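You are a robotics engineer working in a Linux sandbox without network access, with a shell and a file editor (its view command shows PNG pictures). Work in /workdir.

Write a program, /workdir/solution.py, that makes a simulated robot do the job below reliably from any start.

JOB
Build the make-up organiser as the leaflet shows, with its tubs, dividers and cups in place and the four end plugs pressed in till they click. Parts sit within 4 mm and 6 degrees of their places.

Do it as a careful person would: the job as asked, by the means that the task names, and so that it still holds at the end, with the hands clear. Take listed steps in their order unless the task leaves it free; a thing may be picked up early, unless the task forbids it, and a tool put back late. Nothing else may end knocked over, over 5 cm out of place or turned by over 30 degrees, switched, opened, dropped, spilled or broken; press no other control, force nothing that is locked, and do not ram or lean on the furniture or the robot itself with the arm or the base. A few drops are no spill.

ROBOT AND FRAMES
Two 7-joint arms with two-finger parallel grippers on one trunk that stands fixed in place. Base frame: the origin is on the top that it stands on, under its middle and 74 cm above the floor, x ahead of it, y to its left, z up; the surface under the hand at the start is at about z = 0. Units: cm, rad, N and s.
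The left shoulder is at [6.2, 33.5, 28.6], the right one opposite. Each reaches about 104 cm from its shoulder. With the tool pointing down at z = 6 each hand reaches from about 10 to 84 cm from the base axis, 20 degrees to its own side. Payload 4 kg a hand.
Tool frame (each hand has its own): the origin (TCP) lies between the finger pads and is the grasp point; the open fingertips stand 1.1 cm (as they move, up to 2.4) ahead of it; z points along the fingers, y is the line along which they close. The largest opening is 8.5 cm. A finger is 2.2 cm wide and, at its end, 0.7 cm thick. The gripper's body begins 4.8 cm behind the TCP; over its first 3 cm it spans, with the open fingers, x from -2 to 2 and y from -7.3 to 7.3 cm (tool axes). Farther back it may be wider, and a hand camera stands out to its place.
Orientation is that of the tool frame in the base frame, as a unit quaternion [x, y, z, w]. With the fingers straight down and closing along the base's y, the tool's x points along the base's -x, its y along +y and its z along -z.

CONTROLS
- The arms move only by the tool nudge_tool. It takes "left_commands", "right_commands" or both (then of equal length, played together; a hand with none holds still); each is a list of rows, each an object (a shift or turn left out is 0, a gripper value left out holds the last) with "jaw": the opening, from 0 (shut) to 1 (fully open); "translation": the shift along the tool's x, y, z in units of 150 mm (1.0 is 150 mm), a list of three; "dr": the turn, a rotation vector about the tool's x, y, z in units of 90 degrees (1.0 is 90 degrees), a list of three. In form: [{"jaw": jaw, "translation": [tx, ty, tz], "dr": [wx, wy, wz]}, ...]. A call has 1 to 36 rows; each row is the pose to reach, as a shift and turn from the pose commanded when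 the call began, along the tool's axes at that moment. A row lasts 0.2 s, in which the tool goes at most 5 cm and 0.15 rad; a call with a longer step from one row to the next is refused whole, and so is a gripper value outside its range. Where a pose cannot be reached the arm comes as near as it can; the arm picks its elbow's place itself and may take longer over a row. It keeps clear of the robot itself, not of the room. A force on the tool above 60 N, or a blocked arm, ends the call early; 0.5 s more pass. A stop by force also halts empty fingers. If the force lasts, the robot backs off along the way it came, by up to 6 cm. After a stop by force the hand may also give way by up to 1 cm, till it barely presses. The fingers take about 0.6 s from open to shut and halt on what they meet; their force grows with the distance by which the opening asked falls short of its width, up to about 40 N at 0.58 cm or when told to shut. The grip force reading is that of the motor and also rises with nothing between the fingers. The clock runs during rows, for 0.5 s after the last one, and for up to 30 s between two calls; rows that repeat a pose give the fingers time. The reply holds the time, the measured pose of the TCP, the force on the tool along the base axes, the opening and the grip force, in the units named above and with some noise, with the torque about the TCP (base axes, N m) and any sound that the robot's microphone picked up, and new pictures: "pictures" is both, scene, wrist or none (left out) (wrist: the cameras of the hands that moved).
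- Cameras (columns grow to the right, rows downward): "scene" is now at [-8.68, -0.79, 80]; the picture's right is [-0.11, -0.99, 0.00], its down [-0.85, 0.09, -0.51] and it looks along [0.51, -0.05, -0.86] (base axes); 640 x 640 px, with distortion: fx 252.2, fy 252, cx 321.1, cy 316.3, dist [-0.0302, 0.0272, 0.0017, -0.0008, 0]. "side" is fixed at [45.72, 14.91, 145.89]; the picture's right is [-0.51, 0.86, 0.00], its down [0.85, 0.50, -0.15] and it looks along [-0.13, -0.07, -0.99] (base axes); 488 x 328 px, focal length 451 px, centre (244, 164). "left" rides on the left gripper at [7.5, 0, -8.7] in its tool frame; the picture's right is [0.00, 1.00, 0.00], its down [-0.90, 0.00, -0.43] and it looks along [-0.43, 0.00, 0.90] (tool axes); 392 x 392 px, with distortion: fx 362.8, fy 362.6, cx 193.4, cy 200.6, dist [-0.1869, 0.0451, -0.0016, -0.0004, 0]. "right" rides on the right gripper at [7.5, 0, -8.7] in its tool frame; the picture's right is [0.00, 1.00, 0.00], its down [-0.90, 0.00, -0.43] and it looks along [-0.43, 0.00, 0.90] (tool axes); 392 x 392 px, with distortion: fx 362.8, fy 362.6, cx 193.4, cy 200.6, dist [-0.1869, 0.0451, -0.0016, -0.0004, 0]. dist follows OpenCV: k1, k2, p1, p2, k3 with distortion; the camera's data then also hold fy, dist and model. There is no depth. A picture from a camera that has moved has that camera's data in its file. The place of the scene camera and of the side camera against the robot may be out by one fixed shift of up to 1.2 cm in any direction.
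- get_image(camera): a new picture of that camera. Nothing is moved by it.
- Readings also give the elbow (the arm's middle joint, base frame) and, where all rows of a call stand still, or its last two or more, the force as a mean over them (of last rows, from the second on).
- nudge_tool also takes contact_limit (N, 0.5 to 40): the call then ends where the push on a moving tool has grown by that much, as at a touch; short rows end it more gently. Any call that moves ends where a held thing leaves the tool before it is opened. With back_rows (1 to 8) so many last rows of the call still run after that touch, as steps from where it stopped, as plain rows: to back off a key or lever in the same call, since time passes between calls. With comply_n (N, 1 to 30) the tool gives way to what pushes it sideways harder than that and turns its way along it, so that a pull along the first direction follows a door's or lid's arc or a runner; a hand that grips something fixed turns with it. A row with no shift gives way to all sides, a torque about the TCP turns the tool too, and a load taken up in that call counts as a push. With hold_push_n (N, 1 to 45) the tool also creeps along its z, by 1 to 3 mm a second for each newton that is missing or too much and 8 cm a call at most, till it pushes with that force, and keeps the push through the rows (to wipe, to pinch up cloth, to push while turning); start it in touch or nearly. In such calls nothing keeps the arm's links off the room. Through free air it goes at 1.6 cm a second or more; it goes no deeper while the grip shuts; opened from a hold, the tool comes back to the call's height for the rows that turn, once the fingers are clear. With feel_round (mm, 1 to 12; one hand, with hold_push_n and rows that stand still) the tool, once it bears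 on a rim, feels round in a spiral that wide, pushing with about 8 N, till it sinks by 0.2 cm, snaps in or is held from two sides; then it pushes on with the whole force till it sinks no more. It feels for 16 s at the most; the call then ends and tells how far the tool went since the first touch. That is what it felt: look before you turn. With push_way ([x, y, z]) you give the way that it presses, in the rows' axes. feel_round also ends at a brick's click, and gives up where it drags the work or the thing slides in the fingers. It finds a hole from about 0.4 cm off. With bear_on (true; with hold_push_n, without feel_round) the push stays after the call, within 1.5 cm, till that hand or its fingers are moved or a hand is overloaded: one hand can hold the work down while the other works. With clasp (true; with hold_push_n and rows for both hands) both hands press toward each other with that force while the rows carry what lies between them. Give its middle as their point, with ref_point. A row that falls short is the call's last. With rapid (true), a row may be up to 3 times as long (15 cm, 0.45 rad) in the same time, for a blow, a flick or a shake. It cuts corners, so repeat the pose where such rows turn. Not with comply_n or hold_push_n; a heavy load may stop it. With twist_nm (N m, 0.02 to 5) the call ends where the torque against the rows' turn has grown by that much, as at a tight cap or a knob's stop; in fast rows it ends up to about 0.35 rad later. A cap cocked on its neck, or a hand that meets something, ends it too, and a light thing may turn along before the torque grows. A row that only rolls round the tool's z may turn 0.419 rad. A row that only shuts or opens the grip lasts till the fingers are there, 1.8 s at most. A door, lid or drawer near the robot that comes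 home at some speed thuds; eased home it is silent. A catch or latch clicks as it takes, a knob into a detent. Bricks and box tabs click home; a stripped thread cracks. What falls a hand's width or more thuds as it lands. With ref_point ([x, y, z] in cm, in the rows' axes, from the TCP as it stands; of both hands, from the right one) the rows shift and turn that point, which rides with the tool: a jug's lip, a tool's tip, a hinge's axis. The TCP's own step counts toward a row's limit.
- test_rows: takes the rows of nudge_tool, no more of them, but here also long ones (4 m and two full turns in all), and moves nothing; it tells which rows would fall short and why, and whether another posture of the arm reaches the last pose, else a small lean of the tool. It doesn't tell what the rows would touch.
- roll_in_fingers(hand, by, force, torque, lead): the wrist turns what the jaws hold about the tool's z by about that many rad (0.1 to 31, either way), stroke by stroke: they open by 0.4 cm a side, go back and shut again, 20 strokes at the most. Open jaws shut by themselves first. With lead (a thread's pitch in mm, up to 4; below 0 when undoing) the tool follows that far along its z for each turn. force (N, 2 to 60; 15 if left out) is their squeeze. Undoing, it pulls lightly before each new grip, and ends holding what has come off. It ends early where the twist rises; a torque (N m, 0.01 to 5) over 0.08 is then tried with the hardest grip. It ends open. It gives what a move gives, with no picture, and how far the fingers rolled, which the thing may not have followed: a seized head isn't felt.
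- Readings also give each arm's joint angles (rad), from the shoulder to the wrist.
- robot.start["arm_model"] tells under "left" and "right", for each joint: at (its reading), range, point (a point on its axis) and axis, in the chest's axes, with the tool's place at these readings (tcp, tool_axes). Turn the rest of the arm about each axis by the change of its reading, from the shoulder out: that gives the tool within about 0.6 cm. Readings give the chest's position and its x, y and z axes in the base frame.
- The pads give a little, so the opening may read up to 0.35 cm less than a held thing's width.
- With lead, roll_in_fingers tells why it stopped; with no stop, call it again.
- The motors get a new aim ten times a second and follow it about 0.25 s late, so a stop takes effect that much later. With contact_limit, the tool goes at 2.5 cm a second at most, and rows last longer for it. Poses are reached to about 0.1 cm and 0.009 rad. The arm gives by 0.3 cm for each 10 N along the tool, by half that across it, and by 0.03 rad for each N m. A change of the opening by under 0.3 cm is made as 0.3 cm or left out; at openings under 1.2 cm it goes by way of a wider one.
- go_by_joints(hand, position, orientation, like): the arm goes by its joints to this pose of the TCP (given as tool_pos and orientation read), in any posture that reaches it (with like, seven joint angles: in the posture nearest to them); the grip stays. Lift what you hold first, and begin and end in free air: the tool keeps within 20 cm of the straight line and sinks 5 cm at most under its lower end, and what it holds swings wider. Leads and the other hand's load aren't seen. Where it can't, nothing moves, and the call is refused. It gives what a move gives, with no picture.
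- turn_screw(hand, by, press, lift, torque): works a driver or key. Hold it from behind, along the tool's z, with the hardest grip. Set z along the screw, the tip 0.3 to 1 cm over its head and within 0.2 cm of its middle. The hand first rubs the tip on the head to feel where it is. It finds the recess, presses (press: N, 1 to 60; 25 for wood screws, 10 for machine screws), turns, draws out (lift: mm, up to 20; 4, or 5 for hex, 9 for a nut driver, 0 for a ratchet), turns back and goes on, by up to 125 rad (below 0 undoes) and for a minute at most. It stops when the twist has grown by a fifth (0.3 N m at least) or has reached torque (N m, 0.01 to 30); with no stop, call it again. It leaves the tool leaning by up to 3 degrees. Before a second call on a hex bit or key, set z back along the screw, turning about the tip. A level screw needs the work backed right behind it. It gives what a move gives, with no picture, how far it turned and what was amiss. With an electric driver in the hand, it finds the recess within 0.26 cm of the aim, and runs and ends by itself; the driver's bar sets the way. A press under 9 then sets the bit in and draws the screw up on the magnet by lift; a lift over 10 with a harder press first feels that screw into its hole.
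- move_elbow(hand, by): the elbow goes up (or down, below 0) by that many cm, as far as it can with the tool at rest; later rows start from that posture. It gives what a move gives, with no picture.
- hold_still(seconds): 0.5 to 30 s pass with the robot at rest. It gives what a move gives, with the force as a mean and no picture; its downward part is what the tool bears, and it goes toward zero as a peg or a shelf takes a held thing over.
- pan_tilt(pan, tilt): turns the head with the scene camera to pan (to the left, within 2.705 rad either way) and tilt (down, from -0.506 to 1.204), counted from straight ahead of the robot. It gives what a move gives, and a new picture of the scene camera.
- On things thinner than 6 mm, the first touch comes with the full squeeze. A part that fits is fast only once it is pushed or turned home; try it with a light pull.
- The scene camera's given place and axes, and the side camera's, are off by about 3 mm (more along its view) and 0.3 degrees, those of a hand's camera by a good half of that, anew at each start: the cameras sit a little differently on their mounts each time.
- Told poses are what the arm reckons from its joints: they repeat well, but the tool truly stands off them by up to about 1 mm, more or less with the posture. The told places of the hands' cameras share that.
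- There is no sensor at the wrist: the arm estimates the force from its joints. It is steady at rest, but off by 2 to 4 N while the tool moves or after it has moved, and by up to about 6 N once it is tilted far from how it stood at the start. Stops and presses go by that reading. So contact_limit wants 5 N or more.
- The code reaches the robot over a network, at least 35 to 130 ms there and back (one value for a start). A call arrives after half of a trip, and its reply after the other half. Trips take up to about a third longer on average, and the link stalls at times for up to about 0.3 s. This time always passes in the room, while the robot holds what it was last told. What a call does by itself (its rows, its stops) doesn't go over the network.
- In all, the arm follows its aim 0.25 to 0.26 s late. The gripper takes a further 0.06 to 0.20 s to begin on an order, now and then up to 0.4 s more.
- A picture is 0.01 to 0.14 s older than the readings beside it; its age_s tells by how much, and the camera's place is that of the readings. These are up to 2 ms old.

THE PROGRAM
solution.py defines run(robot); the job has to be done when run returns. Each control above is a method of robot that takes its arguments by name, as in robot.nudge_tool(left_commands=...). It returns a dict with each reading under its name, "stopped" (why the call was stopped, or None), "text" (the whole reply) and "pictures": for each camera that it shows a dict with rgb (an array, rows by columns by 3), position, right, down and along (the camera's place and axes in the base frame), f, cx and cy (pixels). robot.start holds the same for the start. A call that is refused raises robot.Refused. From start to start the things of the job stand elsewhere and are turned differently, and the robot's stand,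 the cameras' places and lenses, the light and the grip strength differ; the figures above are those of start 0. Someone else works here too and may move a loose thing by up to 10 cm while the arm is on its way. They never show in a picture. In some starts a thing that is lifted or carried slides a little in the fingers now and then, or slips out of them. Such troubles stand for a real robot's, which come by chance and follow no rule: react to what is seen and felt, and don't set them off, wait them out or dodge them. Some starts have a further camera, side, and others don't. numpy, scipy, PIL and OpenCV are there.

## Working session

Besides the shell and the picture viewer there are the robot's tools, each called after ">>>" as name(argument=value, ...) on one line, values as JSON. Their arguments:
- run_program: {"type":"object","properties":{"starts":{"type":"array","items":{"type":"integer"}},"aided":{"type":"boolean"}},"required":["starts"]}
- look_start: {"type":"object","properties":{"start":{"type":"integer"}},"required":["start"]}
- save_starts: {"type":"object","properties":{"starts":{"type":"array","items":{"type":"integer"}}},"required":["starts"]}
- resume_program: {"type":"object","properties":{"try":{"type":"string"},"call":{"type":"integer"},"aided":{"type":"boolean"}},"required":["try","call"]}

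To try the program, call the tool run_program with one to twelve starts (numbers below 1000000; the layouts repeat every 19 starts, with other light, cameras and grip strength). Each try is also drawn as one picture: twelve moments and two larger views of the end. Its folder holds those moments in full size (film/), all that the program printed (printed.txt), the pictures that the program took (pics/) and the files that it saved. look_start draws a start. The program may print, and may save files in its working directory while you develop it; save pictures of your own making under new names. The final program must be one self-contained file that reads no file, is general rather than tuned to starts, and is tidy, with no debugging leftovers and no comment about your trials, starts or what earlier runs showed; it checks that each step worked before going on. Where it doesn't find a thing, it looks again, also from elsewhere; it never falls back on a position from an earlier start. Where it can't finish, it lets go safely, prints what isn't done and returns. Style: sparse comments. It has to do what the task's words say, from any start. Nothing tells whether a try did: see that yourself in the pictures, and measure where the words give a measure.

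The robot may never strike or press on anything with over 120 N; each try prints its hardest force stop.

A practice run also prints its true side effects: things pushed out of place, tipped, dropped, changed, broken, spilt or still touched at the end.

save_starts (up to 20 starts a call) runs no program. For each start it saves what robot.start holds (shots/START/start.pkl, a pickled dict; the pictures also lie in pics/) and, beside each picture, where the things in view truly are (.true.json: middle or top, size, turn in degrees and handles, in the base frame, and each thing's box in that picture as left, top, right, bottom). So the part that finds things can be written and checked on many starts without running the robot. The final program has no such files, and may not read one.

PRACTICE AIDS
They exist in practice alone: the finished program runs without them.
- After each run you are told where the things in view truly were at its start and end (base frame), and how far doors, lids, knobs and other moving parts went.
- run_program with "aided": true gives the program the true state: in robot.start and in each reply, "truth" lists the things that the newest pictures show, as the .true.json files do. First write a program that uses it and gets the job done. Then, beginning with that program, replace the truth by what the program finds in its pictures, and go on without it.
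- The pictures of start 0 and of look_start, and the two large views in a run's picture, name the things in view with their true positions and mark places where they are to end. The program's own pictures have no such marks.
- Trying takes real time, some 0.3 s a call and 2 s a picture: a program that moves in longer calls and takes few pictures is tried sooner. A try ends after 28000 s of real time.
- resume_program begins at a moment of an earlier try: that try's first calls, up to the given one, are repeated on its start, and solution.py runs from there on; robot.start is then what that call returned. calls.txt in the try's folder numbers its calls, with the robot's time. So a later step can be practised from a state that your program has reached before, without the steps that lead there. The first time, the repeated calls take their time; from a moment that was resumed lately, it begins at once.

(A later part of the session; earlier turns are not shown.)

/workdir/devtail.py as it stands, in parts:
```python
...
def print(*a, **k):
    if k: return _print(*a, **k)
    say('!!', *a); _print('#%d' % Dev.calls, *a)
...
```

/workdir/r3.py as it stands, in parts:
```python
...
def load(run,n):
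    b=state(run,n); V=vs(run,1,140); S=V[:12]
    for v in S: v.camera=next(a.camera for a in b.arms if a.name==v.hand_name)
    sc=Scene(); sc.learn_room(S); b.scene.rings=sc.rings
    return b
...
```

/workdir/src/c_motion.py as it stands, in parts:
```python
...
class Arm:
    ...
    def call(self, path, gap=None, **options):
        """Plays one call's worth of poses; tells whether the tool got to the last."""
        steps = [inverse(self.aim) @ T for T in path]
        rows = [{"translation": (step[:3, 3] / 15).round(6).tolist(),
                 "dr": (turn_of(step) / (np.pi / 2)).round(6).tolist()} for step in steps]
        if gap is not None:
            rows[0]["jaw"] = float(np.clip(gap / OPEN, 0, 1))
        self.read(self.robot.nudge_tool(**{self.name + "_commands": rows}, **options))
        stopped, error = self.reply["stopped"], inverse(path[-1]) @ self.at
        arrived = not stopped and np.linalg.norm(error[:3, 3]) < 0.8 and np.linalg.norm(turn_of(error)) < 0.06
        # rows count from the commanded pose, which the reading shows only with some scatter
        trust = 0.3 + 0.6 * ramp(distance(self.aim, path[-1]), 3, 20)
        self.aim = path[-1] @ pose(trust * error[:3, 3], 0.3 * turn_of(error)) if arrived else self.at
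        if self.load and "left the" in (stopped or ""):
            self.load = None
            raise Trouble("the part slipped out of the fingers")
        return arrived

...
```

```bash
cd /workdir; for s in 59 72 64 69; do echo == $s; awk '/== plug/{p=1} p' runs/036_start$s/log.txt | grep -E "job|check_grip|measure_seated|hold_push|heard|!!|==" | sed -E 's/\{"(left|right) joints allow[^}]*\}//; s/ +/ /g' | cut -c1-150 | head -${N:-34}; done 2>/dev/null | head -110
```

```text
== 59
== plug after call 258
 job right plu85[29.9 -9.2 1.9] tilt 15 in part 15 open 3.8 pick
 fit62 check_grip v[265] d [-0.05 -0. 0.05] r [ 0.1 -0.9 -0. ] s 0.63 at [35.38 18.82 21.43]
 #267 883/1045s nudge r n5 {'hold_push_n': 10} at [35.43 18.76 22.77] F [1. 2. 9.] gap 2.49 q3 0.2 
 fit65 measure_seated v[270] d [-0. 0.04 0.61] r [-0.3 -0.2 0. ] s 0.81 at [35.4 18.78 19.61]
 #273 895/1064s nudge r n5 {'hold_push_n': 22} at [35.43 18.88 23.86] F [-0. -1. 17.] gap 0.00 q3 0.3 {'heard': 'snap'}
== plug after call 275
 job right plu75[20.9 -9. 1.9] tilt 25 in part 25 open 3.8 pick
 fit66 check_grip v[284] d [-0.05 -0.01 0.03] r [ 0.3 -0.2 -0.1] s 0.57 at [41.05 9.69 21.41]
 #286 931/1115s nudge r n5 {'hold_push_n': 10} at [40.51 9.67 22.72] F [ 1. 1. 11.] gap 2.49 q3 -0.7 
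 fit69 measure_seated v[290] d [ 0.04 -0. 0.52] r [-0.1 0.3 0. ] s 0.76 at [40.97 9.75 19.52]
 #293 946/1135s nudge r n5 {'hold_push_n': 22} at [41.01 9.85 23.81] F [ 0. -0. 19.] gap 0.00 q3 -0.7 {'heard': 'snap'}
== plug after call 295
 job left plu82[16.4 28.7 1.8] tilt 35 in part 35 open 3.8 pick
 fit70 check_grip v[306] d [0.19 0.01 0.04] r [ 0.3 -0.6 -0.2] s 0.24 at [18.83 8.56 21.24]
 #308 984/1186s nudge l n5 {'hold_push_n': 10} at [19.85 8.56 23. ] F [-1. -2. 10.] gap 2.43 q3 -0.2 
 fit73 measure_seated v[311] d [0.14 0.01 0.64] r [-0.9 1.9 0. ] s 0.77 at [18.86 8.32 19.63]
 #314 998/1206s nudge l n5 {'hold_push_n': 22} at [18.83 8.13 24.15] F [-3. 0. 22.] gap 0.00 q3 -0.4 
 #315 1000/1212s nudge l n5 {'hold_push_n': 34} at [18.87 8.08 23.76] F [-3. 0. 34.] gap 0.00 q3 -0.4 {'heard': 'snap'}
== plug after call 317
 job left plu85[29.6 24.7 1.3] tilt 25 in part 25 open 3.8 pick
 fit74 check_grip v[323] d [-0.09 -0. 0.03] r [ 0.3 -0.6 -0.1] s 0.62 at [24.24 -0.73 21.4 ]
 #325 1029/1262s nudge l n5 {'hold_push_n': 10} at [24.97 -0.59 22.59] F [-2. -3. 8.] gap 2.49 q3 -0.2 
 fit77 measure_seated v[328] d [0.06 0. 0.5 ] r [-0.3 1.3 0. ] s 0.78 at [24.42 -0.69 19.5 ]
 #331 1043/1285s nudge l n5 {'hold_push_n': 22} at [24.45 -0.94 23.77] F [-1. -2. 21.] gap 0.00 q3 -0.2 {'heard': 'snap'}
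== cup after call 333
 job left cup71[41.7 30.2 3.5] tilt 15 in part 15 open 6.3 pick
 fit78 check_grip v[339] d [-0.02 0.01 -0.01] r [ 0.5 0. -0.1] s 0.76 at [33.4 11.28 20.65]
 #341 1070/1329s nudge l n5 {'hold_push_n': 10} at [33.81 11.29 24.2 ] F [-1. -2. 10.] gap 4.92 q3 -0.0 
 fit81 measure_seated v[344] d [0.08 0.02 0.03] r [ 0. 0.3 -0. ] s 0.81 at [33.46 11.25 18.62]
== cup after call 344
 job right cup68[ 40.8 -11.9 3.6] tilt 0 in part 0 open 6.3 pick
 fit82 check_grip v[351] d [-0. -0. 0.] r [-0.1 -0.3 0. ] s 0.71 at [26.22 6.77 20.61]
 #353 1105/1377s nudge r n5 {'hold_push_n': 10} at [26.29 6.8 24.16] F [-1. 1. 9.] gap 4.92 q3 -0.2 
== 72
== plug after call 255
 job right plu82[ 26.6 -13.4 1.9] tilt 25 in part 25 open 3.8 pick
 fit62 check_grip v[261] d [-0.04 -0.01 0.04] r [ 0.2 -0.4 -0.1] s 0.48 at [27.5 16.36 21.36]
 #263 840/983s nudge r n5 {'hold_push_n': 10} at [27.59 15.85 22.54] F [ 0. -1. 10.] gap 2.44 q3 0.2 
 fit65 measure_seated v[267] d [ 0.02 -0.04 0.64] r [ 0.1 -0.3 -0. ] s 0.80 at [27.46 16.24 19.64]
 #270 854/1003s nudge r n5 {'hold_push_n': 22} at [27.5 16.45 24.16] F [-1. -0. 20.] gap 0.00 q3 0.3 
 #271 856/1008s nudge r n5 {'hold_push_n': 34} at [27.49 16.52 23.76] F [-2. -1. 33.] gap 0.00 q3 0.3 {'heard': 'snap'}
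== plug after call 273
 job left plu85[22.2 30.6 1.9] tilt 35 in part 35 open 3.8 pick
 fit66 check_grip v[282] d [-0.05 -0. 0.02] r [-0.1 -0.2 0.1] s 0.61 at [37.95 16.37 21.49]
 #284 890/1061s nudge l n5 {'hold_push_n': 10} at [38.58 17.23 22.67] F [1. 2. 9.] gap 2.48 q3 0.1 
 fit69 measure_seated v[287] d [-0.03 0.03 0.55] r [-0.5 -0.2 -0. ] s 0.86 at [37.97 16.27 19.55]
 #290 903/1086s nudge l n5 {'hold_push_n': 22} at [38.19 16.13 23.79] F [ 0. 1. 19.] gap 0.00 q3 -0.0 {'heard': 'snap'}
== plug after call 292
 job left plu87[33.1 25.6 1.4] tilt 25 in part 25 open 3.8 pick
 fit70 check_grip v[298] d [-0.07 0.01 0.02] r [ 1.4 -0.5 -0.6] s 0.53 at [27.44 -3.52 21.3 ]
 #300 932/1136s nudge l n5 {'hold_push_n': 10} at [28.15 -2.97 22.74] F [-0. 1. 9.] gap 2.53 q3 -0.2 
 fit73 measure_seated v[303] d [ 0.01 -0.01 0.58] r [-0.2 1.2 -0. ] s 0.81 at [27.61 -3.31 19.58]
 #306 944/1159s nudge l n5 {'hold_push_n': 22} at [27.73 -3.55 24.18] F [-1. 2. 21.] gap 0.00 q3 -0.2 
 #307 946/1165s nudge l n5 {'hold_push_n': 34} at [27.69 -3.67 23.74] F [-2. 3. 33.] gap 0.00 q3 -0.2 {'heard': 'snap'}
== plug after call 309
 job left plu79[ 35.1 -10. 1.9] tilt 25 in part 25 open 3.8 pick
 fit74 check_grip v[319] d [-0.03 -0. 0.05] r [-0.1 -0.5 0. ] s 0.60 at [38.15 -3.19 21.39]
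 #321 985/1231s nudge l n5 {'hold_push_n': 10} at [38.69 -3.04 22.66] F [1. 1. 9.] gap 2.44 q3 -0.2 
 fit77 measure_seated v[324] d [ 0. -0.03 0.49] r [-0.1 -0.4 -0. ] s 0.82 at [38.22 -3.27 19.49]
 #327 998/1252s nudge l n5 {'hold_push_n': 22} at [38.37 -3.44 23.78] F [-1. 2. 19.] gap 0.00 q3 -0.1 {'heard': 'snap'}
== cup after call 329
 job right cup72[ 42.8 -11.5 3.5] tilt 15 in part 15 open 6.3 pick
 fit78 check_grip v[336] d [ 0.02 -0.01 -0.01] r [-0.1 0.2 0. ] s 0.75 at [32.67 10.63 20.54]
 #338 1030/1297s nudge r n5 {'hold_push_n': 10} at [32.8 10.6 24.23] F [0. 0. 9.] gap 4.97 q3 0.0 
 fit81 measure_seated v[342] d [ 0.03 -0.03 0.04] r [ 0.4 -0.3 0. ] s 0.82 at [32.85 10.79 18.63]
== cup after call 342
 job left cup79[44.6 23.6 3. ] tilt 15 in part 15 open 6.3 pick
 fit82 check_grip v[350] d [-0.03 0.01 0. ] r [ 0.2 -0.1 -0.1] s 0.78 at [32.93 2.35 20.61]
== 64
== plug after call 267
 job left plu86[29.9 30.3 1.8] tilt 15 in part 15 open 3.8 pick
 fit62 check_grip v[275] d [-0.06 -0. 0.01] r [ 0.1 -1.1 -0. ] s 0.59 at [29.34 19.92 21.44]
 #277 908/1059s nudge l n5 {'hold_push_n': 10} at [29.75 19.74 22.65] F [-1. 3. 10.] gap 2.48 q3 -0.2 
 fit65 measure_seated v[280] d [-0.02 0.03 0.56] r [-0. 0.5 -0. ] s 0.76 at [29.52 19.79 19.56]
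 #283 921/1080s nudge l n5 {'hold_push_n': 22} at [29.68 19.71 24.14] F [-1. 2. 21.] gap 0.00 q3 -0.2 
 #284 922/1085s nudge l n5 {'hold_push_n': 34} at [29.76 19.69 23.72] F [-3. 3. 33.] gap 0.00 q3 -0.2 {'heard': 'snap'}
== plug after call 286
 job left plu80[35.6 28.1 1.8] tilt 15 in part 15 open 3.8 pick
 fit66 check_grip v[294] d [-0.05 -0. 0.04] r [-0.1 -0.7 0. ] s 0.57 at [40.07 18.38 21.31]
 #296 956/1132s nudge l n5 {'hold_push_n': 10} at [39.95 18.2 22.66] F [-1. 4. 11.] gap 2.48 q3 -0.5 
 fit69 measure_seated v[299] d [0.03 0.03 0.55] r [-0.1 -0.2 0. ] s 0.73 at [39.92 18.29 19.55]
 #302 968/1158s nudge l n5 {'hold_push_n': 22} at [40.09 18.17 24.15] F [-2. 4. 21.] gap 0.00 q3 -0.6 
 #303 970/1163s nudge l n5 {'hold_push_n': 34} at [40.26 18.16 23.68] F [-2. 4. 34.] gap 0.00 q3 -0.6 {'heard': 'snap'}
== plug after call 305
 job right plu79[ 28.4 -12. 1.7] tilt 25 in part 25 open 3.8 pick
 fit70 check_grip v[315] d [-0.05 -0. 0.03] r [-0.1 -0. 0.1] s 0.58 at [26.65 0.31 21.39]
 #317 1007/1217s nudge r n5 {'hold_push_n': 10} at [27.07 -0.07 22.59] F [ 2. -0. 10.] gap 2.48 q3 0.0 
 fit73 measure_seated v[320] d [-0.03 -0.06 0.42] r [0.4 0. 0. ] s 0.81 at [26.83 0.4 19.42]
 #323 1020/1237s nudge r n5 {'hold_push_n': 22} at [26.9 0.61 23.79] F [ 1. -2. 22.] gap 0.00 q3 0.0 {'heard': 'snap'}
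== plug after call 325
 job left plu70[33.7 -3.3 1.2]/90 tilt 30 in part 120 open 3.8 pick
 fit74 check_grip v[335] d [-0.01 -0.01 0.04] r [-0. 0.1 -0.1] s 0.45 at [15.01 9.23 2.39]
== plug after call 344
 job right plu71[15. 10.3 1.3]/90 tilt 15 in part -75 open 3.8 pick
 fit76 check_grip v[360] d [-0.07 -0. -0.01] r [0. 0.3 0. ] s 0.77 at [37.31 -1.06 21.36]
 #362 1145/1385s nudge r n5 {'hold_push_n': 10} at [38.22 -2.24 21.93] F [ 3. 1. 11.] gap 2.44 q3 -0.2 
 fit79 measure_seated v[365] d [-0.01 0.01 0.72] r [0.1 0. 0. ] s 0.92 at [37.3 -1.08 19.72]
 fit81 measure_seated v[369, 371, 365, 366] d [ 0.01 -0.02 0.65] r [-0. -0.2 0. ] s 0.82 at [37.32 -1.05 19.64]
 #374 1182/1424s nudge r n5 {'hold_push_n': 22} at [37.51 -0.93 24.28] F [ 1. -1. 21.] gap 0.00 q3 0.9 
 #375 1183/1430s nudge r n5 {'hold_push_n': 34} at [37.61 -0.89 23.75] F [ 1. -2. 34.] gap 0.00 q3 0.9 {'heard': 'snap'}
== cup after call 377
 job right cup72[ 44.4 -10.8 3.5] tilt 0 in part 0 open 6.3 pick
 fit82 check_grip v[386] d [-0.02 -0. 0. ] r [ 0. -0.3 0. ] s 0.76 at [34. 13.57 20.67]
== 69
== plug after call 313
 job right plu72[ 32. -13.6 1.8] tilt 15 in part 15 open 3.8 pick
 fit63 check_grip v[323] d [-0.03 0.01 0.03] r [ 0.2 -0.6 -0. ] s 0.62 at [39.64 10.59 21.39]
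 #325 1008/1132s nudge r n5 {'hold_push_n': 10} at [39.93 10.65 22.79] F [-0. -2. 10.] gap 2.48 q3 0.1 
```

```bash
cd /workdir && python - <<'EOF'
import glob,json,numpy as np
fs=sorted(glob.glob('runs/035_start64/pics/*t.json'))
for f in fs[-78:]:
    j=json.load(open(f)); print(f.split('/')[-1][:-5],np.round(j['position']).astype(int).tolist(),end='; ')
EOF
echo; tail -75 runs/035_start64/calls.txt | tr '\n' ';' | sed 's/nudge_tool/n/g'
```

```text
417_right [37, -9, 34]; 425_right [49, -13, 26]; 426_right [51, -14, 18]; 430_left [30, 44, 46]; 431_left [48, 45, 46]; 432_left [46, 26, 46]; 433_left [42, 8, 46]; 434_left [28, 8, 46]; 435_left [30, 26, 46]; 440_right [30, -44, 46]; 441_right [48, -45, 46]; 442_right [46, -26, 46]; 443_right [42, -8, 46]; 445_right [28, -8, 46]; 447_right [30, -26, 46]; 448_right [47, -26, 20]; 449_right [48, -27, 16]; 453_right [43, -15, 36]; 456_left [30, 44, 46]; 457_left [48, 45, 46]; 458_left [46, 26, 46]; 459_left [42, 8, 46]; 460_left [28, 8, 46]; 461_left [30, 26, 46]; 465_right [30, -44, 46]; 466_right [48, -45, 46]; 468_right [46, -26, 46]; 469_right [42, -8, 46]; 470_right [28, -8, 46]; 471_right [30, -26, 46]; 472_right [51, -10, 22]; 475_right [51, 6, 20]; 481_right [38, 2, 25]; 488_left [48, 39, 20]; 489_left [48, 40, 16]; 495_left [33, 4, 33]; 500_left [33, 5, 38]; 501_left [48, -14, 20]; 502_left [45, -15, 15]; 508_left [51, -14, 12]; 515_right [38, -31, 18]; 519_right [34, -17, 18]; 523_right [51, -27, 18]; 524_right [43, -13, 35]; 526_right [42, -23, 24]; 527_right [45, -25, 21]; 533_left [30, 44, 46]; 535_left [48, 45, 46]; 536_left [46, 26, 46]; 537_left [42, 8, 46]; 538_left [28, 8, 46]; 539_left [30, 26, 46]; 543_right [30, -44, 46]; 544_right [48, -45, 46]; 545_right [46, -26, 46]; 546_right [42, -8, 46]; 547_right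 [28, -8, 46]; 548_right [30, -26, 46]; 549_right [43, -13, 35]; 551_right [42, -23, 24]; 552_right [44, -24, 24]; 556_left [30, 44, 46]; 557_left [48, 45, 46]; 558_left [46, 26, 46]; 559_left [42, 8, 46]; 561_left [28, 8, 46]; 562_left [30, 26, 46]; 567_right [30, -44, 46]; 568_right [48, -45, 46]; 569_right [46, -26, 46]; 570_right [42, -8, 46]; 571_right [28, -8, 46]; 573_right [30, -26, 46]; 576_right [35, 5, 48]; 581_right [26, -39, 24]; 582_right [33, -33, 11]; 590_right [34, 4, 38]; 596_right [34, 3, 40]; 
467 1447.9 s n;468 1450.9 s n;469 1456.8 s n;470 1461.6 s n;471 1466.0 s n;472 1468.6 s n;473 1471.1 s n;474 1474.0 s move_elbow;475 1478.2 s n;476 1480.0 s go_by_joints;477 1484.4 s n;478 1486.8 s n;479 1489.5 s n;480 1492.5 s n;481 1495.2 s n;482 1497.7 s n;483 1500.4 s n;484 1504.5 s n;485 1506.7 s n;486 1511.1 s n;487 1513.5 s n;488 1516.4 s n;489 1519.2 s n;490 1522.0 s n;491 1524.5 s n;492 1527.2 s n;493 1533.2 s n;494 1538.1 s n;495 1542.3 s n;496 1544.4 s n;497 1547.5 s move_elbow;498 1551.6 s n;499 1555.7 s n;500 1558.1 s n;501 1560.8 s n;502 1563.7 s n;503 1566.4 s n;504 1568.9 s n;505 1571.6 s n;506 1575.7 s n;507 1577.8 s n;508 1579.5 s go_by_joints;509 1584.1 s n;510 1586.5 s n;511 1589.2 s n;512 1592.1 s n;513 1594.8 s n;514 1597.3 s n;515 1598.8 s move_elbow;516 1601.5 s n;517 1607.0 s n;518 1610.0 s n;519 1614.0 s n;520 1618.3 s n;521 1621.3 s n;522 1625.1 s go_by_joints;523 1629.4 s n;524 1633.9 s n;525 1637.0 s n;526 1641.1 s n;527 1642.7 s n;528 1644.2 s n;529 1649.1 s n;530 1652.6 s n;531 1656.0 s n;532 1660.7 s n;533 1665.0 s n;534 1666.6 s n;535 1668.5 s n;536 1670.1 s n;537 1671.0 s n;538 1673.1 s n;539 1677.6 s n;540 1680.7 s n;541 1682.9 s go_by_joints;
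```

View /workdir/runs/035_start64/film.png

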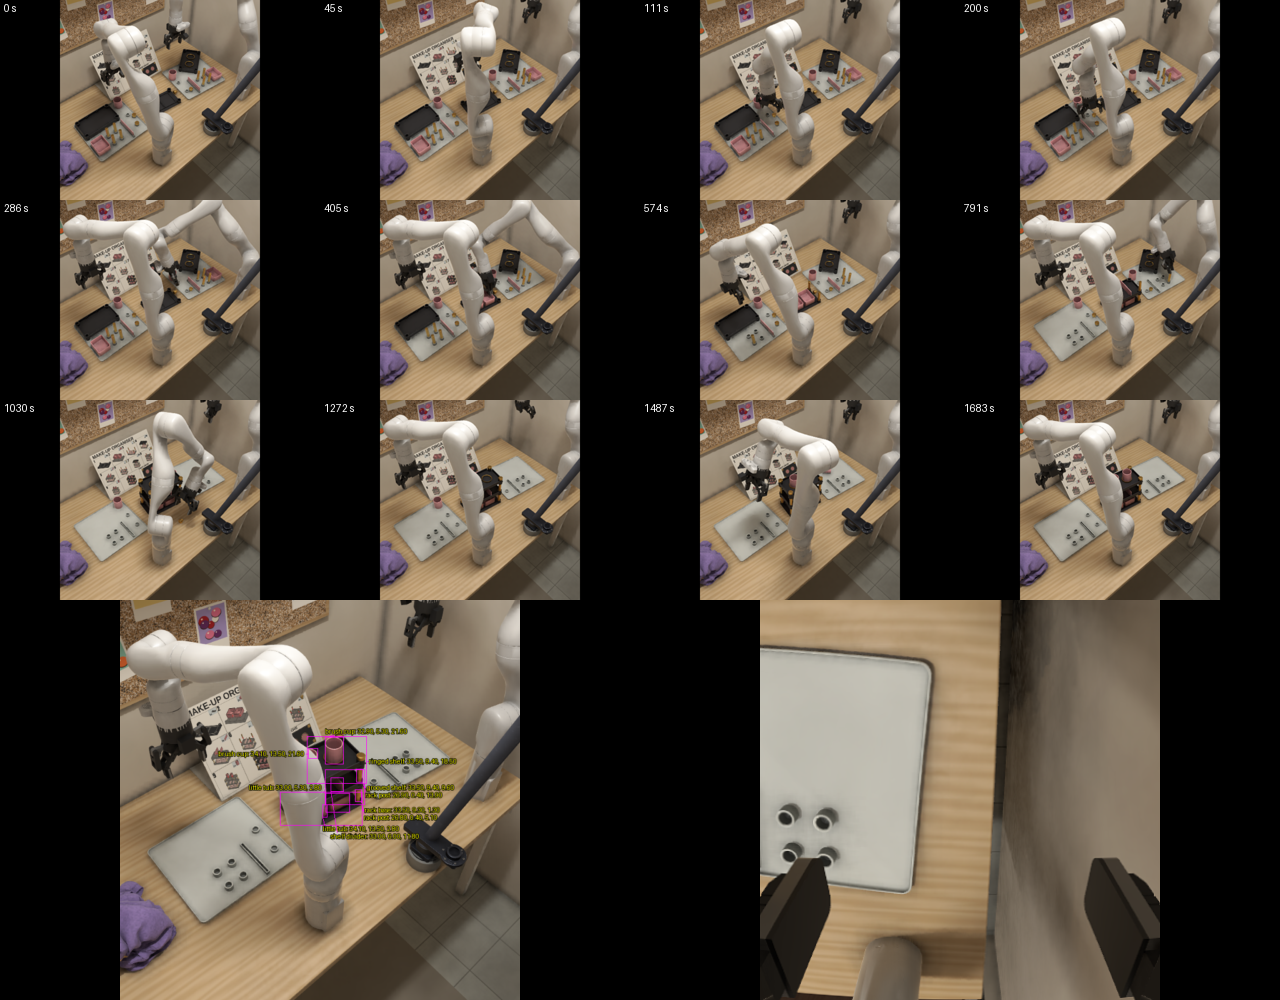

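```bash
cd /workdir && ls && wc -l src/*.py && grep -n "keep_elbow_in" -r src | head && sed -n 485,500p runs/035_start64/calls.txt | cut -c1-260
```

```text
a_.py
chaos.py
dev.py
devtail.py
ds.py
ed.py
ends.py
ev.sh
ex1.py
ex2.py
ex3.py
ex4.py
ex5.py
ex6.py
ex7.py
exlib.py
g1.pkl
g1.py
g2.py
g3.py
g4.py
lg.sh
lib.py
mc.py
mk.py
mont.py
near.py
ortho.py
pics
q1.py
q2.py
q3.py
q4.py
q5.py
r1.py
r2.py
r3.py
r4.py
r5.py
rs.py
runs
shots
sl.py
solution.py
src
src_v1
src_v2
src_v3
src_v4
src_v5
src_v6
src_v7
st.py
start0
t1.py
t10.py
t2.py
t3.py
t5.py
t6.py
t7.py
t8.py
t9.py
v
vf.py
  284 src/a_geom.py
  481 src/b_vision.py
  225 src/c_motion.py
  232 src/d_scene.py
  763 src/e_task.py
 1985 total
src/c_motion.py:170:    def keep_elbow_in(self, target):
src/c_motion.py:185:                self.keep_elbow_in(part[-1])
485 1506.7 s nudge_tool
486 1511.1 s nudge_tool
487 1513.5 s nudge_tool
488 1516.4 s nudge_tool
489 1519.2 s nudge_tool
490 1522.0 s nudge_tool
491 1524.5 s nudge_tool
492 1527.2 s nudge_tool
493 1533.2 s nudge_tool
494 1538.1 s nudge_tool
495 1542.3 s nudge_tool
496 1544.4 s nudge_tool
497 1547.5 s move_elbow
498 1551.6 s nudge_tool
499 1555.7 s nudge_tool
500 1558.1 s nudge_tool
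```

```bash
cd /workdir && cat src/c_motion.py
```

```text
# ---------------------------------------------------------------- moving the arms

SHOULDER = np.array([6, 33, 28.58])
UPPER_ARM, FOREARM, HAND_LENGTH = 42.08, 31.43, 30.95
OPEN = 8.5
TALL, CLIMB = 150, 34  # what stands for a wall, and how far a hand rises to get over something
MARGINS = (0.25, 0.7, 1.4, 2.6)
SAG = 1.4  # room for a held part to slide down in the fingers


class Trouble(Exception):
    """A step went wrong in a way that calls for a fresh look and another try."""


def pointing(at, heading, tilt=0.0):
    """A tool pose with the fingers down; a positive tilt leans the wrist to the camera's side."""
    return pose(at, (0, 0, heading)) @ lean(-tilt) @ DOWN


def joint_angles(tools, side):
    """The joints for an array of tool poses, with the elbow straight above the line from shoulder to wrist."""
    mirror = np.diag([1, side, 1, 1])
    tools = mirror @ np.asarray(tools) @ mirror
    wrist = tools[:, :3, 3] - HAND_LENGTH * tools[:, :3, 2] - SHOULDER
    span = np.linalg.norm(wrist, axis=1)
    azimuth = np.arctan2(wrist[:, 1], wrist[:, 0])
    elbow = np.arccos(np.clip((span ** 2 - UPPER_ARM ** 2 - FOREARM ** 2) / (2 * UPPER_ARM * FOREARM), -1, 1))
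    upper = np.arccos(wrist[:, 2] / span) - np.arctan2(FOREARM * np.sin(elbow), UPPER_ARM + FOREARM * np.cos(elbow))
    forearm = Rotation.from_euler("ZY", np.c_[azimuth, upper + elbow]).as_matrix()
    W = forearm.transpose(0, 2, 1) @ tools[:, :3, :3] * (-1, -1, 1)
    return np.c_[-azimuth, upper, 0 * span, elbow, np.arctan2(W[:, 1, 2], W[:, 0, 2]),
                 np.arccos(np.clip(W[:, 2, 2], -1, 1)), np.arctan2(W[:, 2, 1], -W[:, 2, 0])]


def joint_room(tools, side):
    """How far (rad) the tightest joint is from its working range; below 0 the pose is out of reach."""
    q = joint_angles(tools, side)
    return np.min([1.5 - abs(q[:, 0]), q[:, 3] - 0.3, 2.49 - q[:, 3], 1.9 - abs(q[:, 4]), q[:, 5] - 0.3,
                   2.0 - q[:, 5], 2.85 - abs(q[:, 6])], 0)


def box_points(low, high, pitch):
    """Points on a box's faces."""
    axes = [np.linspace(a, b, int(np.ceil((b - a) / pitch)) + 1) for a, b in zip(low, high)]
    points = np.stack(np.meshgrid(*axes), -1).reshape(-1, 3)
    return points[((points == low) | (points == high)).any(1)]


def hand_points(gap):
    """Points on the outside of fingers, palm, camera and wrist, in the tool's frame."""
    boxes = [(box, 0.75 if box[5] > 0.8 else 1.3) for box in np.array(make_hand(gap).boxes)]
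    boxes += [(np.array(box), 2) for box in ((4, -3, -12.5, 10.8, 3, -7.5), (-6, -3.5, -12, -2, 3.5, -7),
                                             (-4, -4, -17, 4, 4, -8.5), (0, -5.7, -17, 8.8, 5.7, -13.5))]
    boxes.append((np.array((-4.5, -4.5, -35, 4.5, 4.5, -17)), 3))
    return np.vstack([box_points(box[:3], box[3:], pitch) for box, pitch in boxes])


def pad_ends(gap):
    return np.array([(x, s * gap / 2, fingertip(gap)) for x in (-1.1, -0.55, 0, 0.55, 1.1) for s in SIGNS])


class Terrain:
    """The height of whatever stands in the way, widened by each of the margins."""

    def __init__(self, plan, height):
        self.plan = plan
        self.levels = [cv2.dilate(height.astype(np.float32), disc(margin)) + 0.5 * margin for margin in MARGINS]

    def lift(self, tools, points):
        """For each margin and tool pose, how far it has to rise for the points to be clear."""
        tools = np.asarray(tools, np.float32)
        points = points.astype(np.float32) @ tools[:, :3, :3].transpose(0, 2, 1) + tools[:, None, :3, 3]
        cells = self.plan.cells(points)
        return np.array([(sample(level, cells) - points[..., 2]).max(1) for level in self.levels])


def between(A, B, step=4.0, turn=0.12, extra_turns=0):
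    """Poses from A to B that start and end gently, turning about the vertical the short way or a longer one."""
    heading = (heading_of(B) - heading_of(A) + np.pi) % (2 * np.pi) - np.pi + 2 * np.pi * extra_turns
    rest = turn_of(inverse(A) @ spin(-heading) @ B)
    n = int(np.ceil(1.3 * max(distance(A, B) / step, (abs(heading) + np.linalg.norm(rest)) / turn, 0.1)))
    speed = np.minimum(1, (0.5 + np.minimum(np.arange(n), np.arange(n)[::-1])) / (0.2 * n))
    path = []
    for share in np.cumsum(speed) / speed.sum():
        T = spin(share * heading) @ A @ pose(turn=share * rest)
        T[:3, 3] = A[:3, 3] + share * (B[:3, 3] - A[:3, 3])
        path.append(T)
    return path


def arch(across, terrain, points, floor, low):
    """The poses raised over the floor and over what lies under them, closely if low."""
    z = np.array([T[2, 3] for T in across])
    lifts = terrain.lift(across, points)[:3 if low else 4] + (0.3 + SAG * low)
    lift = np.where(lifts < CLIMB, lifts, -np.inf).max(0)
    lift[lifts[0] >= CLIMB] = TALL
    need = z + np.maximum(lift, [floor - apply(T, points)[:, 2].min() for T in across])
    need = np.maximum(need, min(z[0], z[-1]) if low else z)
    need[[0, -1]] = np.maximum(need, z)[[0, -1]]
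    rows = np.arange(len(z))
    if not low:
        need = np.minimum(np.maximum.accumulate(need), np.maximum.accumulate(need[::-1])[::-1])
    need = (need - (3 if low else 2) * np.maximum(abs(rows - rows[:, None]) - 1, 0)).max(1)
    return [raised(T, by) for T, by in zip(across, need - z)]


def route(A, B, side, terrain, points, carrying):
    """A way up from A, across and down to B that keeps the points clear; None if there is none.

    What is carried goes low and slowly, so that it would not fall far."""
    def leg(start, end):
        ways = [between(start, end, step, extra_turns=extra) for extra in (0, 1, -1)]
        return max(ways, key=lambda way: min(room, joint_room(way, side).min()))

    floor, step = (3.3, 2) if carrying else (10.5, 4)
    room = min(0, *joint_room([A, B], side)) - 0.02
    hub = pointing((40, 20 * side, max(A[2, 3], B[2, 3])), np.pi)
    for stops, higher in product(([A, B], [A, hub, B]), (0, 6, 14)):
        across = [A] + [T for start, end in zip(stops, stops[1:]) for T in leg(start, end)]
        across = arch(across, terrain, points, floor + higher, carrying)
        if max(T[2, 3] for T in across) < 50 and joint_room(across, side).min() > room:
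            return between(A, across[0], 3) + across[1:] + between(across[-1], B, 0.75 * step)
    return None


class Arm:
    def __init__(self, robot, name, side):
        self.robot, self.name, self.side = robot, name, side
        self.camera = Camera()
        self.load, self.grip, self.origin, self.clicked = None, None, None, False
        self.home = pointing((45, 43 * side, 32), np.pi)
        self.read(robot.start)
        self.aim = self.at

    def read(self, reply):
        self.reply = reply
        turn = Rotation.from_quat(reply[self.name + "_orientation"]).as_rotvec()
        self.at = pose(reply[self.name + "_tool_pos"], turn)
        self.gap = reply[self.name + "_finger_gap"]
        self.swivel = reply[self.name + "_joint angles"][2]
        self.clicked |= any(sound in str(reply.get("heard")) for sound in ("snap", "click"))

    def points(self, gap=None):
        """Points on the hand and on what it holds, in the tool's frame."""
        points = hand_points(self.gap if gap is None else gap)
        if self.load:
            return np.vstack([points, apply(self.grip, np.vstack([self.load.shape.points, self.load.shape.corners]))])
        return points

    def call(self, path, gap=None, **options):
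        """Plays one call's worth of poses; tells whether the tool got to the last."""
        steps = [inverse(self.aim) @ T for T in path]
        rows = [{"translation": (step[:3, 3] / 15).round(6).tolist(),
                 "dr": (turn_of(step) / (np.pi / 2)).round(6).tolist()} for step in steps]
        if gap is not None:
            rows[0]["jaw"] = float(np.clip(gap / OPEN, 0, 1))
        self.read(self.robot.nudge_tool(**{self.name + "_commands": rows}, **options))
        stopped, error = self.reply["stopped"], inverse(path[-1]) @ self.at
        arrived = not stopped and np.linalg.norm(error[:3, 3]) < 0.8 and np.linalg.norm(turn_of(error)) < 0.06
        # rows count from the commanded pose, which the reading shows only with some scatter
        trust = 0.3 + 0.6 * ramp(distance(self.aim, path[-1]), 3, 20)
        self.aim = path[-1] @ pose(trust * error[:3, 3], 0.3 * turn_of(error)) if arrived else self.at
        if self.load and "left the" in (stopped or ""):
            self.load = None
            raise Trouble("the part slipped out of the fingers")
        return arrived

    def keep_elbow_in(self, target):
        """As the hand turns, the elbow tends to swing outward, where a wall may stand."""
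        wide = abs(self.reply[self.name + "_elbow"][1]) > 40
        if self.swivel < -0.25 and wide or self.swivel < -0.5 and self.side * target[1, 3] > 10:
            self.read(self.robot.move_elbow(hand=self.name, by=20))

    def follow(self, path, gap=None, look=False, **options):
        """Plays a path of any length; with look, takes a picture at its end."""
        path = list(path) + [path[-1]] * 2 * look
        while path:
            n = 1
            while n < min(len(path), 36) and angle_between(self.aim, path[n]) < 1.3:
                n += 1
            part, path = path[:n], path[n:]
            if len(path) > 4 or distance(self.aim, part[-1]) + 15 * angle_between(self.aim, part[-1]) > 12:
                self.keep_elbow_in(part[-1])
            if not self.call(part, gap, **options, **({"pictures": "wrist"} if look and not path else {})):
                return False
        return True

    def go(self, path, gap=None, look=False):
        """Follows a path that ought to be free."""
        if not self.follow(path, gap, look):
            raise Trouble(f"the {self.name} arm was held up: {self.reply['stopped'] or 'out of reach'}")
        return View(self.reply, self.name, self.camera) if look else None

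    def move(self, target, gap=None, look=False, step=3.0):
        return self.go(between(self.aim, target, step), gap, look)

    def feel(self, target, step, limit):
        """Goes straight toward the target till a touch; tells whether it got there untouched."""
        return self.follow(between(self.aim, target, step, 0.05), contact_limit=limit)

    def push(self, force, rows=5, **options):
        """Bears straight down with that force."""
        self.call([self.aim] * rows, hold_push_n=force, push_way=(-self.aim[2, :3]).tolist(), **options)
        self.aim = self.at

    def rise(self, by):
        """Goes straight up; a push leaves the commanded pose below the measured one, so it may take several goes."""
        target = raised(self.at, by)
        for _ in range(3):
            self.follow(between(self.aim, target, 1.2))
            self.aim = self.at
            if self.at[2, 3] > target[2, 3] - 0.5:
                return

    def jaws(self, gap):
        self.call([self.aim] * 3, gap)

    def unwind(self, target):
        """Takes the plain posture at the target, by the joints."""
        like = joint_angles([target], self.side)[0].tolist()
        self.read(self.robot.go_by_joints(hand=self.name, position=target[:3, 3].tolist(), like=like,
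                                          orientation=Rotation.from_matrix(target[:3, :3]).as_quat().tolist()))
        self.aim = self.at
```

```bash
cd /workdir && cat src/d_scene.py
```

```text
# ---------------------------------------------------------------- what stands where

STOCK = {"ringed shelf": 1, "base": 1, "grooved shelf": 1, "tub": 2, "cup": 2, "divider": 2, "post": 8, "plug": 4}
FLOORS = {"base": 0.8, "grooved shelf": 1.8, "ringed shelf": 1.8}
LEAFLET_HALF_WIDTH, LEAFLET_HEIGHT, LEAFLET_SLOPE = 22, 28, 2.4
ON_POSTS, ON_RIM, MAST_RADIUS = 7.8, 1.6, 5


class Part:
    def __init__(self, kind, T, score=1.0):
        self.kind, self.shape, self.pose, self.score = kind, SHAPES[kind], T, score
        self.clicked = self.pressed = False

    @property
    def middle(self):
        return apply(self.pose, self.shape.middle)

    @property
    def corners(self):
        return apply(self.pose, self.shape.corners)

    def hides(self, point, eye):
        back = inverse(self.pose)
        return self.shape.hides(apply(back, [point]), apply(back, eye), 0)[0]

    def encloses(self, point):
        half = np.ptp(self.shape.corners, axis=0) / 2 + 0.5
        return (abs(apply(inverse(self.pose), point) - self.shape.middle) < half).all()


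class Scene:
    def __init__(self):
        self.plan = Plan((-4, -84), (84, 84))
        self.loose, self.built, self.racks, self.rings = [], [], [], []
        self.leaflet = pose((45, 0, 0))
        self.left, self.right, self.far = 62, -58, 64
        self.ground, self.trays, self.bare = (np.zeros(self.plan.x.shape, np.float32) for _ in range(3))

    @property
    def parts(self):
        return self.built + self.loose

    @property
    def top(self):
        """The base or the last shelf that was put on."""
        return [part for part in self.built if part.kind in FLOORS][-1]

    def cover(self, but=None):
        return [(part.shape, part.pose) for part in self.parts if part is not but]

    def missing(self, kind):
        return STOCK[kind] - sum(part.kind == kind for part in self.parts)

    def behind_leaflet(self):
        """Per cell, how far it lies behind the leaflet's foot; below 0 where the leaflet isn't."""
        local = apply(inverse(self.leaflet), np.dstack([self.plan.x, self.plan.y, 0 * self.plan.x]))
        return np.where(abs(local[..., 1]) < LEAFLET_HALF_WIDTH, local[..., 0], -1)

    def learn_room(self, views):
        wood = self.plan.paint(views, "wood", TRAY_FLOOR)
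        self.leaflet = find_leaflet(wood, self.plan)
        corners = [(a * TRAY_HALF[0], b * TRAY_HALF[1], 0) for a, b in product(SIGNS, SIGNS)]
        trays = [find_tray(wood, self.plan, side) for side in SIGNS]
        self.rings = [T @ pose((x, side * y, TRAY_FLOOR)) for T, side in zip(trays, SIGNS) for x, y in TRAY_RINGS]
        self.trays = np.max([self.plan.stamp(apply(T, corners)) for T in trays], 0).astype(np.float32)
        self.ground = np.where(cv2.erode(self.trays, disc(0.6)), TRAY_FLOOR, TRAY_RIM * self.trays)

    def find_bare(self, views):
        """Maps where the table and the trays are seen to be empty."""
        wood = cv2.blur(self.plan.paint(views, "wood", 0, self.cover()), (5, 5)) > 0.6
        plain = cv2.blur(self.plan.paint(views, "plain", TRAY_FLOOR, self.cover()), (3, 3)) > 0.86
        self.bare = np.where(self.trays, plain, wood) & (self.behind_leaflet() < 0)

    def grounded(self, kind, T):
        """The pose lowered or raised on to the tray or the table under it."""
        on_tray = sample(self.trays, self.plan.cells(apply(T, SHAPES[kind].middle)))
        return raised(T, TRAY_FLOOR * (0.5 if "shelf" in kind else on_tray) - foot(kind, T))

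    def examine(self, kind, guess, views, shift=0.9, askew=False, but=None):
        return Part(kind, *settle(kind, guess, facing(views, SHAPES[kind], guess), self.cover(but), shift, askew))

    def askew(self, kind, guess, views, shift, handicap):
        part = self.examine(kind, guess, views, shift, True)
        part.score -= handicap
        return part

    def leaning(self, part, views, handicap):
        """The part as it is seen to lean on something, if that fits better in spite of the handicap."""
        return max(part, self.askew(part.kind, part.pose, views, 0.6, handicap), key=lambda part: part.score)

    def tumbles(self, kind, views, near):
        """Fits of a part that may have come to rest in any way, near to a sighting or else anywhere."""
        reach = 2 + np.linalg.norm(np.ptp(SHAPES[kind].corners, axis=0)) / 2
        anywhere = np.array([(5, self.right, 0), (self.far, self.left, 26)])
        box = (near.middle - reach, near.middle + reach) if near else anywhere
        for T in tumbled(kind, views, *box, self.cover(), 3):
            for guess in [T] + [T @ flip(kind)] * (kind not in ("post", "divider")):
                yield self.askew(kind, guess, views, 0.9, 0.08)

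    def candidates(self, kind, rest, views, platform, near, count):
        """Fits of a part that rests in that way on the platform, or else on the table or a tray."""
        allowed, floors = self.behind_leaflet() < 0, [TRAY_FLOOR / 2]
        if platform:
            allowed = cv2.dilate(self.plan.stamp(platform.corners), disc(2))
            floor = platform.pose[2, 3] + FLOORS[platform.kind]
            floors = [floor + ON_POSTS] if kind in FLOORS else [floor, floor + ON_RIM]
        plan = Plan(near.middle[:2] - 16, near.middle[:2] + 16) if near else self.plan
        allowed = sample(allowed, self.plan.cells(np.dstack([plan.x, plan.y])))
        for floor in floors:
            for guesses in sightings(kind, rest, views, plan, floor, allowed, self.cover(), count):
                fits = [self.examine(kind, T if platform else self.grounded(kind, T), views) for T in guesses]
                part = max(fits, key=lambda part: part.score)
                if platform and part.score > FOUND:
                    yield self.leaning(part, views, 0.03)
                elif not any(base.encloses(part.middle * (1, 1, 0)) for base in self.built[:1]):
                    yield part

    def is_new(self, part):
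        return self.missing(part.kind) and not any(other.encloses(part.middle) for other in self.parts
                                                   if other.shape.paint == part.shape.paint)

    def discover(self, views, platform=None, close_to=None):
        """Adds the missing parts that the views clearly show; returns the doubtful sightings.

        Only views taken close to a sighting settle a doubt, or tell how a plug or a fallen part rests."""
        doubtful = []
        for tipped, paint in product((True,) if close_to else (False, True), ("black", "pink", "gold")):
            kinds = [kind for kind in STOCK if SHAPES[kind].paint == paint and self.missing(kind)]
            count = 2 + sum(map(self.missing, kinds)) * (not close_to)
            found = [part for kind in kinds for rest in RESTS[kind][:None if tipped else 1] if tipped or kind != "plug"
                     for part in self.candidates(kind, rest, views, platform, close_to or platform, count)]
            if close_to:
                found += [self.examine(close_to.kind, close_to.pose, views)] * (close_to.kind in kinds)
                found = [part for part in found if np.linalg.norm(part.middle - close_to.middle) < 5]
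            found = [self.leaning(part, views, 0.08) if tipped and FOUND < part.score < CLEAR and self.is_new(part)
                     and (close_to or part.kind != "plug") else part for part in found]
            if tipped and (close_to or not platform) and all(part.score < CLEAR for part in filter(self.is_new, found)):
                found += [part for kind in kinds if kind != "plug" and kind == (close_to.kind if close_to else kind)
                          for part in self.tumbles(kind, views, close_to)]
            for part in sorted(found, key=lambda part: -part.score):
                enough = LIKELY if close_to else np.inf if tipped else CLEAR
                if part.score > enough and self.is_new(part):
                    part.pose = settled(part.kind, right_way_round(part.kind, part.pose, views, self.cover()))
                    (self.built if part.kind == "base" else self.loose).append(part)
                elif tipped and part.score > FOUND:
                    doubtful.append(part)
        return sorted(filter(self.is_new, doubtful), key=lambda part: -part.score)

    def recheck(self, views):
        """Forgets the loose parts that are no longer seen where they were."""
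        for part in list(self.loose):
            seen = self.examine(part.kind, part.pose, views, 0.4, but=part)
            if seen.score < min(0.45, 0.7 * part.score):
                self.forget(part)
            elif distance(seen.pose, part.pose) > 0.3:
                part.pose = seen.pose

    def measure_stack(self, views, support, shift, guess=None, cover=()):
        """Fits the part that is built on, with its posts, and takes the fit over if it is good; returns its score."""
        guess = support.pose if guess is None else guess
        shape, cover = Shape(), list(cover)
        for part in self.built:
            place = inverse(support.pose) @ part.pose
            if part is support or (part.kind == "post" and place[2, 3] > 0):
                shape.include(part.shape, place[:3, 3])
            else:
                cover.append((part.shape, guess @ place))
        guess = raised(guess, -self.built[0].pose[2, 3])
        T, score = fit(shape, guess, views, (shift, shift, 0.02, 0.001, 0.001, shift / 15), (0, 1, 5), cover=cover)
        if score > SURE:
            change = pose(T[:3, 3], (0, 0, heading_of(T))) @ inverse(support.pose)
            for part in self.built:
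                part.pose = change @ part.pose
        return score

    def find_stack(self, views):
        """Brings the organiser's pose up to date, wherever it is seen."""
        top, allowed = self.top, self.behind_leaflet() < 0
        found = sightings(top.kind, RESTS[top.kind][0], views, self.plan, top.pose[2, 3], allowed, (), 3)
        for guess, in chain([[top.pose]], found):
            guess = guess @ spin(np.pi * (guess[:3, 0] @ top.pose[:3, 0] < 0))
            if self.measure_stack(facing(views, top.shape, guess), top, 0.9, guess) > SURE:
                return

    def forget(self, part):
        """Notes that a loose part has gone from its place; its stand stays behind."""
        self.loose.remove(part)
        for shape, T in holder(part.kind, part.pose):
            corners = apply(T, shape.corners)
            self.ground = np.maximum(self.ground, self.plan.stamp(corners) * corners[:, 2].max())
            self.racks += [T] * (part.kind == "divider")

    def free_spots(self, radius):
        """A few roomy places to each side, on the table or a tray, with nothing within the radius."""
        plan = self.plan
        level = cv2.morphologyEx(self.ground, cv2.MORPH_GRADIENT, disc(CELL)) == 0
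        busy = np.max([plan.stamp(part.corners) for part in self.parts], 0)
        room = CELL * cv2.distanceTransform((self.bare & level & (busy == 0)).astype(np.uint8), cv2.DIST_L2, 5)
        merit = np.minimum(CELL * cv2.distanceTransform(1 - busy, cv2.DIST_L2, 5), 12) + np.minimum(room, radius + 3)
        usable = (room > radius) & (plan.x > 15) & (abs(plan.y) < 55)
        merit = usable * (merit + 30 - 0.3 * np.hypot(plan.x - 34, 0.6 * plan.y))
        for side in SIGNS * 3:
            cell = np.unravel_index((merit * (side * plan.y > 0)).argmax(), merit.shape)
            if merit[cell] > 0:
                yield pose((plan.x[cell], plan.y[cell], self.ground[cell]))
            merit[np.hypot(plan.x - plan.x[cell], plan.y - plan.y[cell]) < 10] = 0

    def terrain(self, other_arm, but=None):
        """What an arm has to keep clear of while the other one is at home."""
        plan = self.plan
        height = np.maximum(self.ground, np.minimum(LEAFLET_SLOPE * self.behind_leaflet(), LEAFLET_HEIGHT))
        solids = self.cover(but) + [stand for part in self.loose for stand in holder(part.kind, part.pose)]
        solids += [(PLUG_RING, T) for T in self.rings if not (but and distance(T, but.pose) < 0.6)]
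        for shape, T in solids:
            for hull in shape.hulls:
                hull = apply(T, hull)
                height = np.maximum(height, plan.stamp(hull) * np.float32(hull[:, 2].max()))
        for side in SIGNS:
            height[np.hypot(plan.x - SHOULDER[0], plan.y - side * SHOULDER[1]) < 5.5] = 36
        height[np.hypot(np.maximum(plan.x, 0), plan.y) < MAST_RADIUS] = 74
        other = np.vstack([apply(other_arm.home, other_arm.points()), SHOULDER * (1, other_arm.side, 1)])
        height[plan.stamp(other) > 0] = TALL
        height[(plan.x < -3.5) | (plan.x > self.far) | (plan.y < self.right) | (plan.y > self.left)] = TALL
        return Terrain(plan, height)

    def set_bounds(self):
        """Walls may stand close by, so the arms keep near the area in which things were seen."""
        corners = np.vstack([part.corners for part in self.parts])
        self.left, self.right = max(68, corners[:, 1].max() + 10), min(-55, corners[:, 1].min() - 10)
        self.far = max(self.leaflet[0, 3] + 17, corners[:, 0].max() + 5)
```

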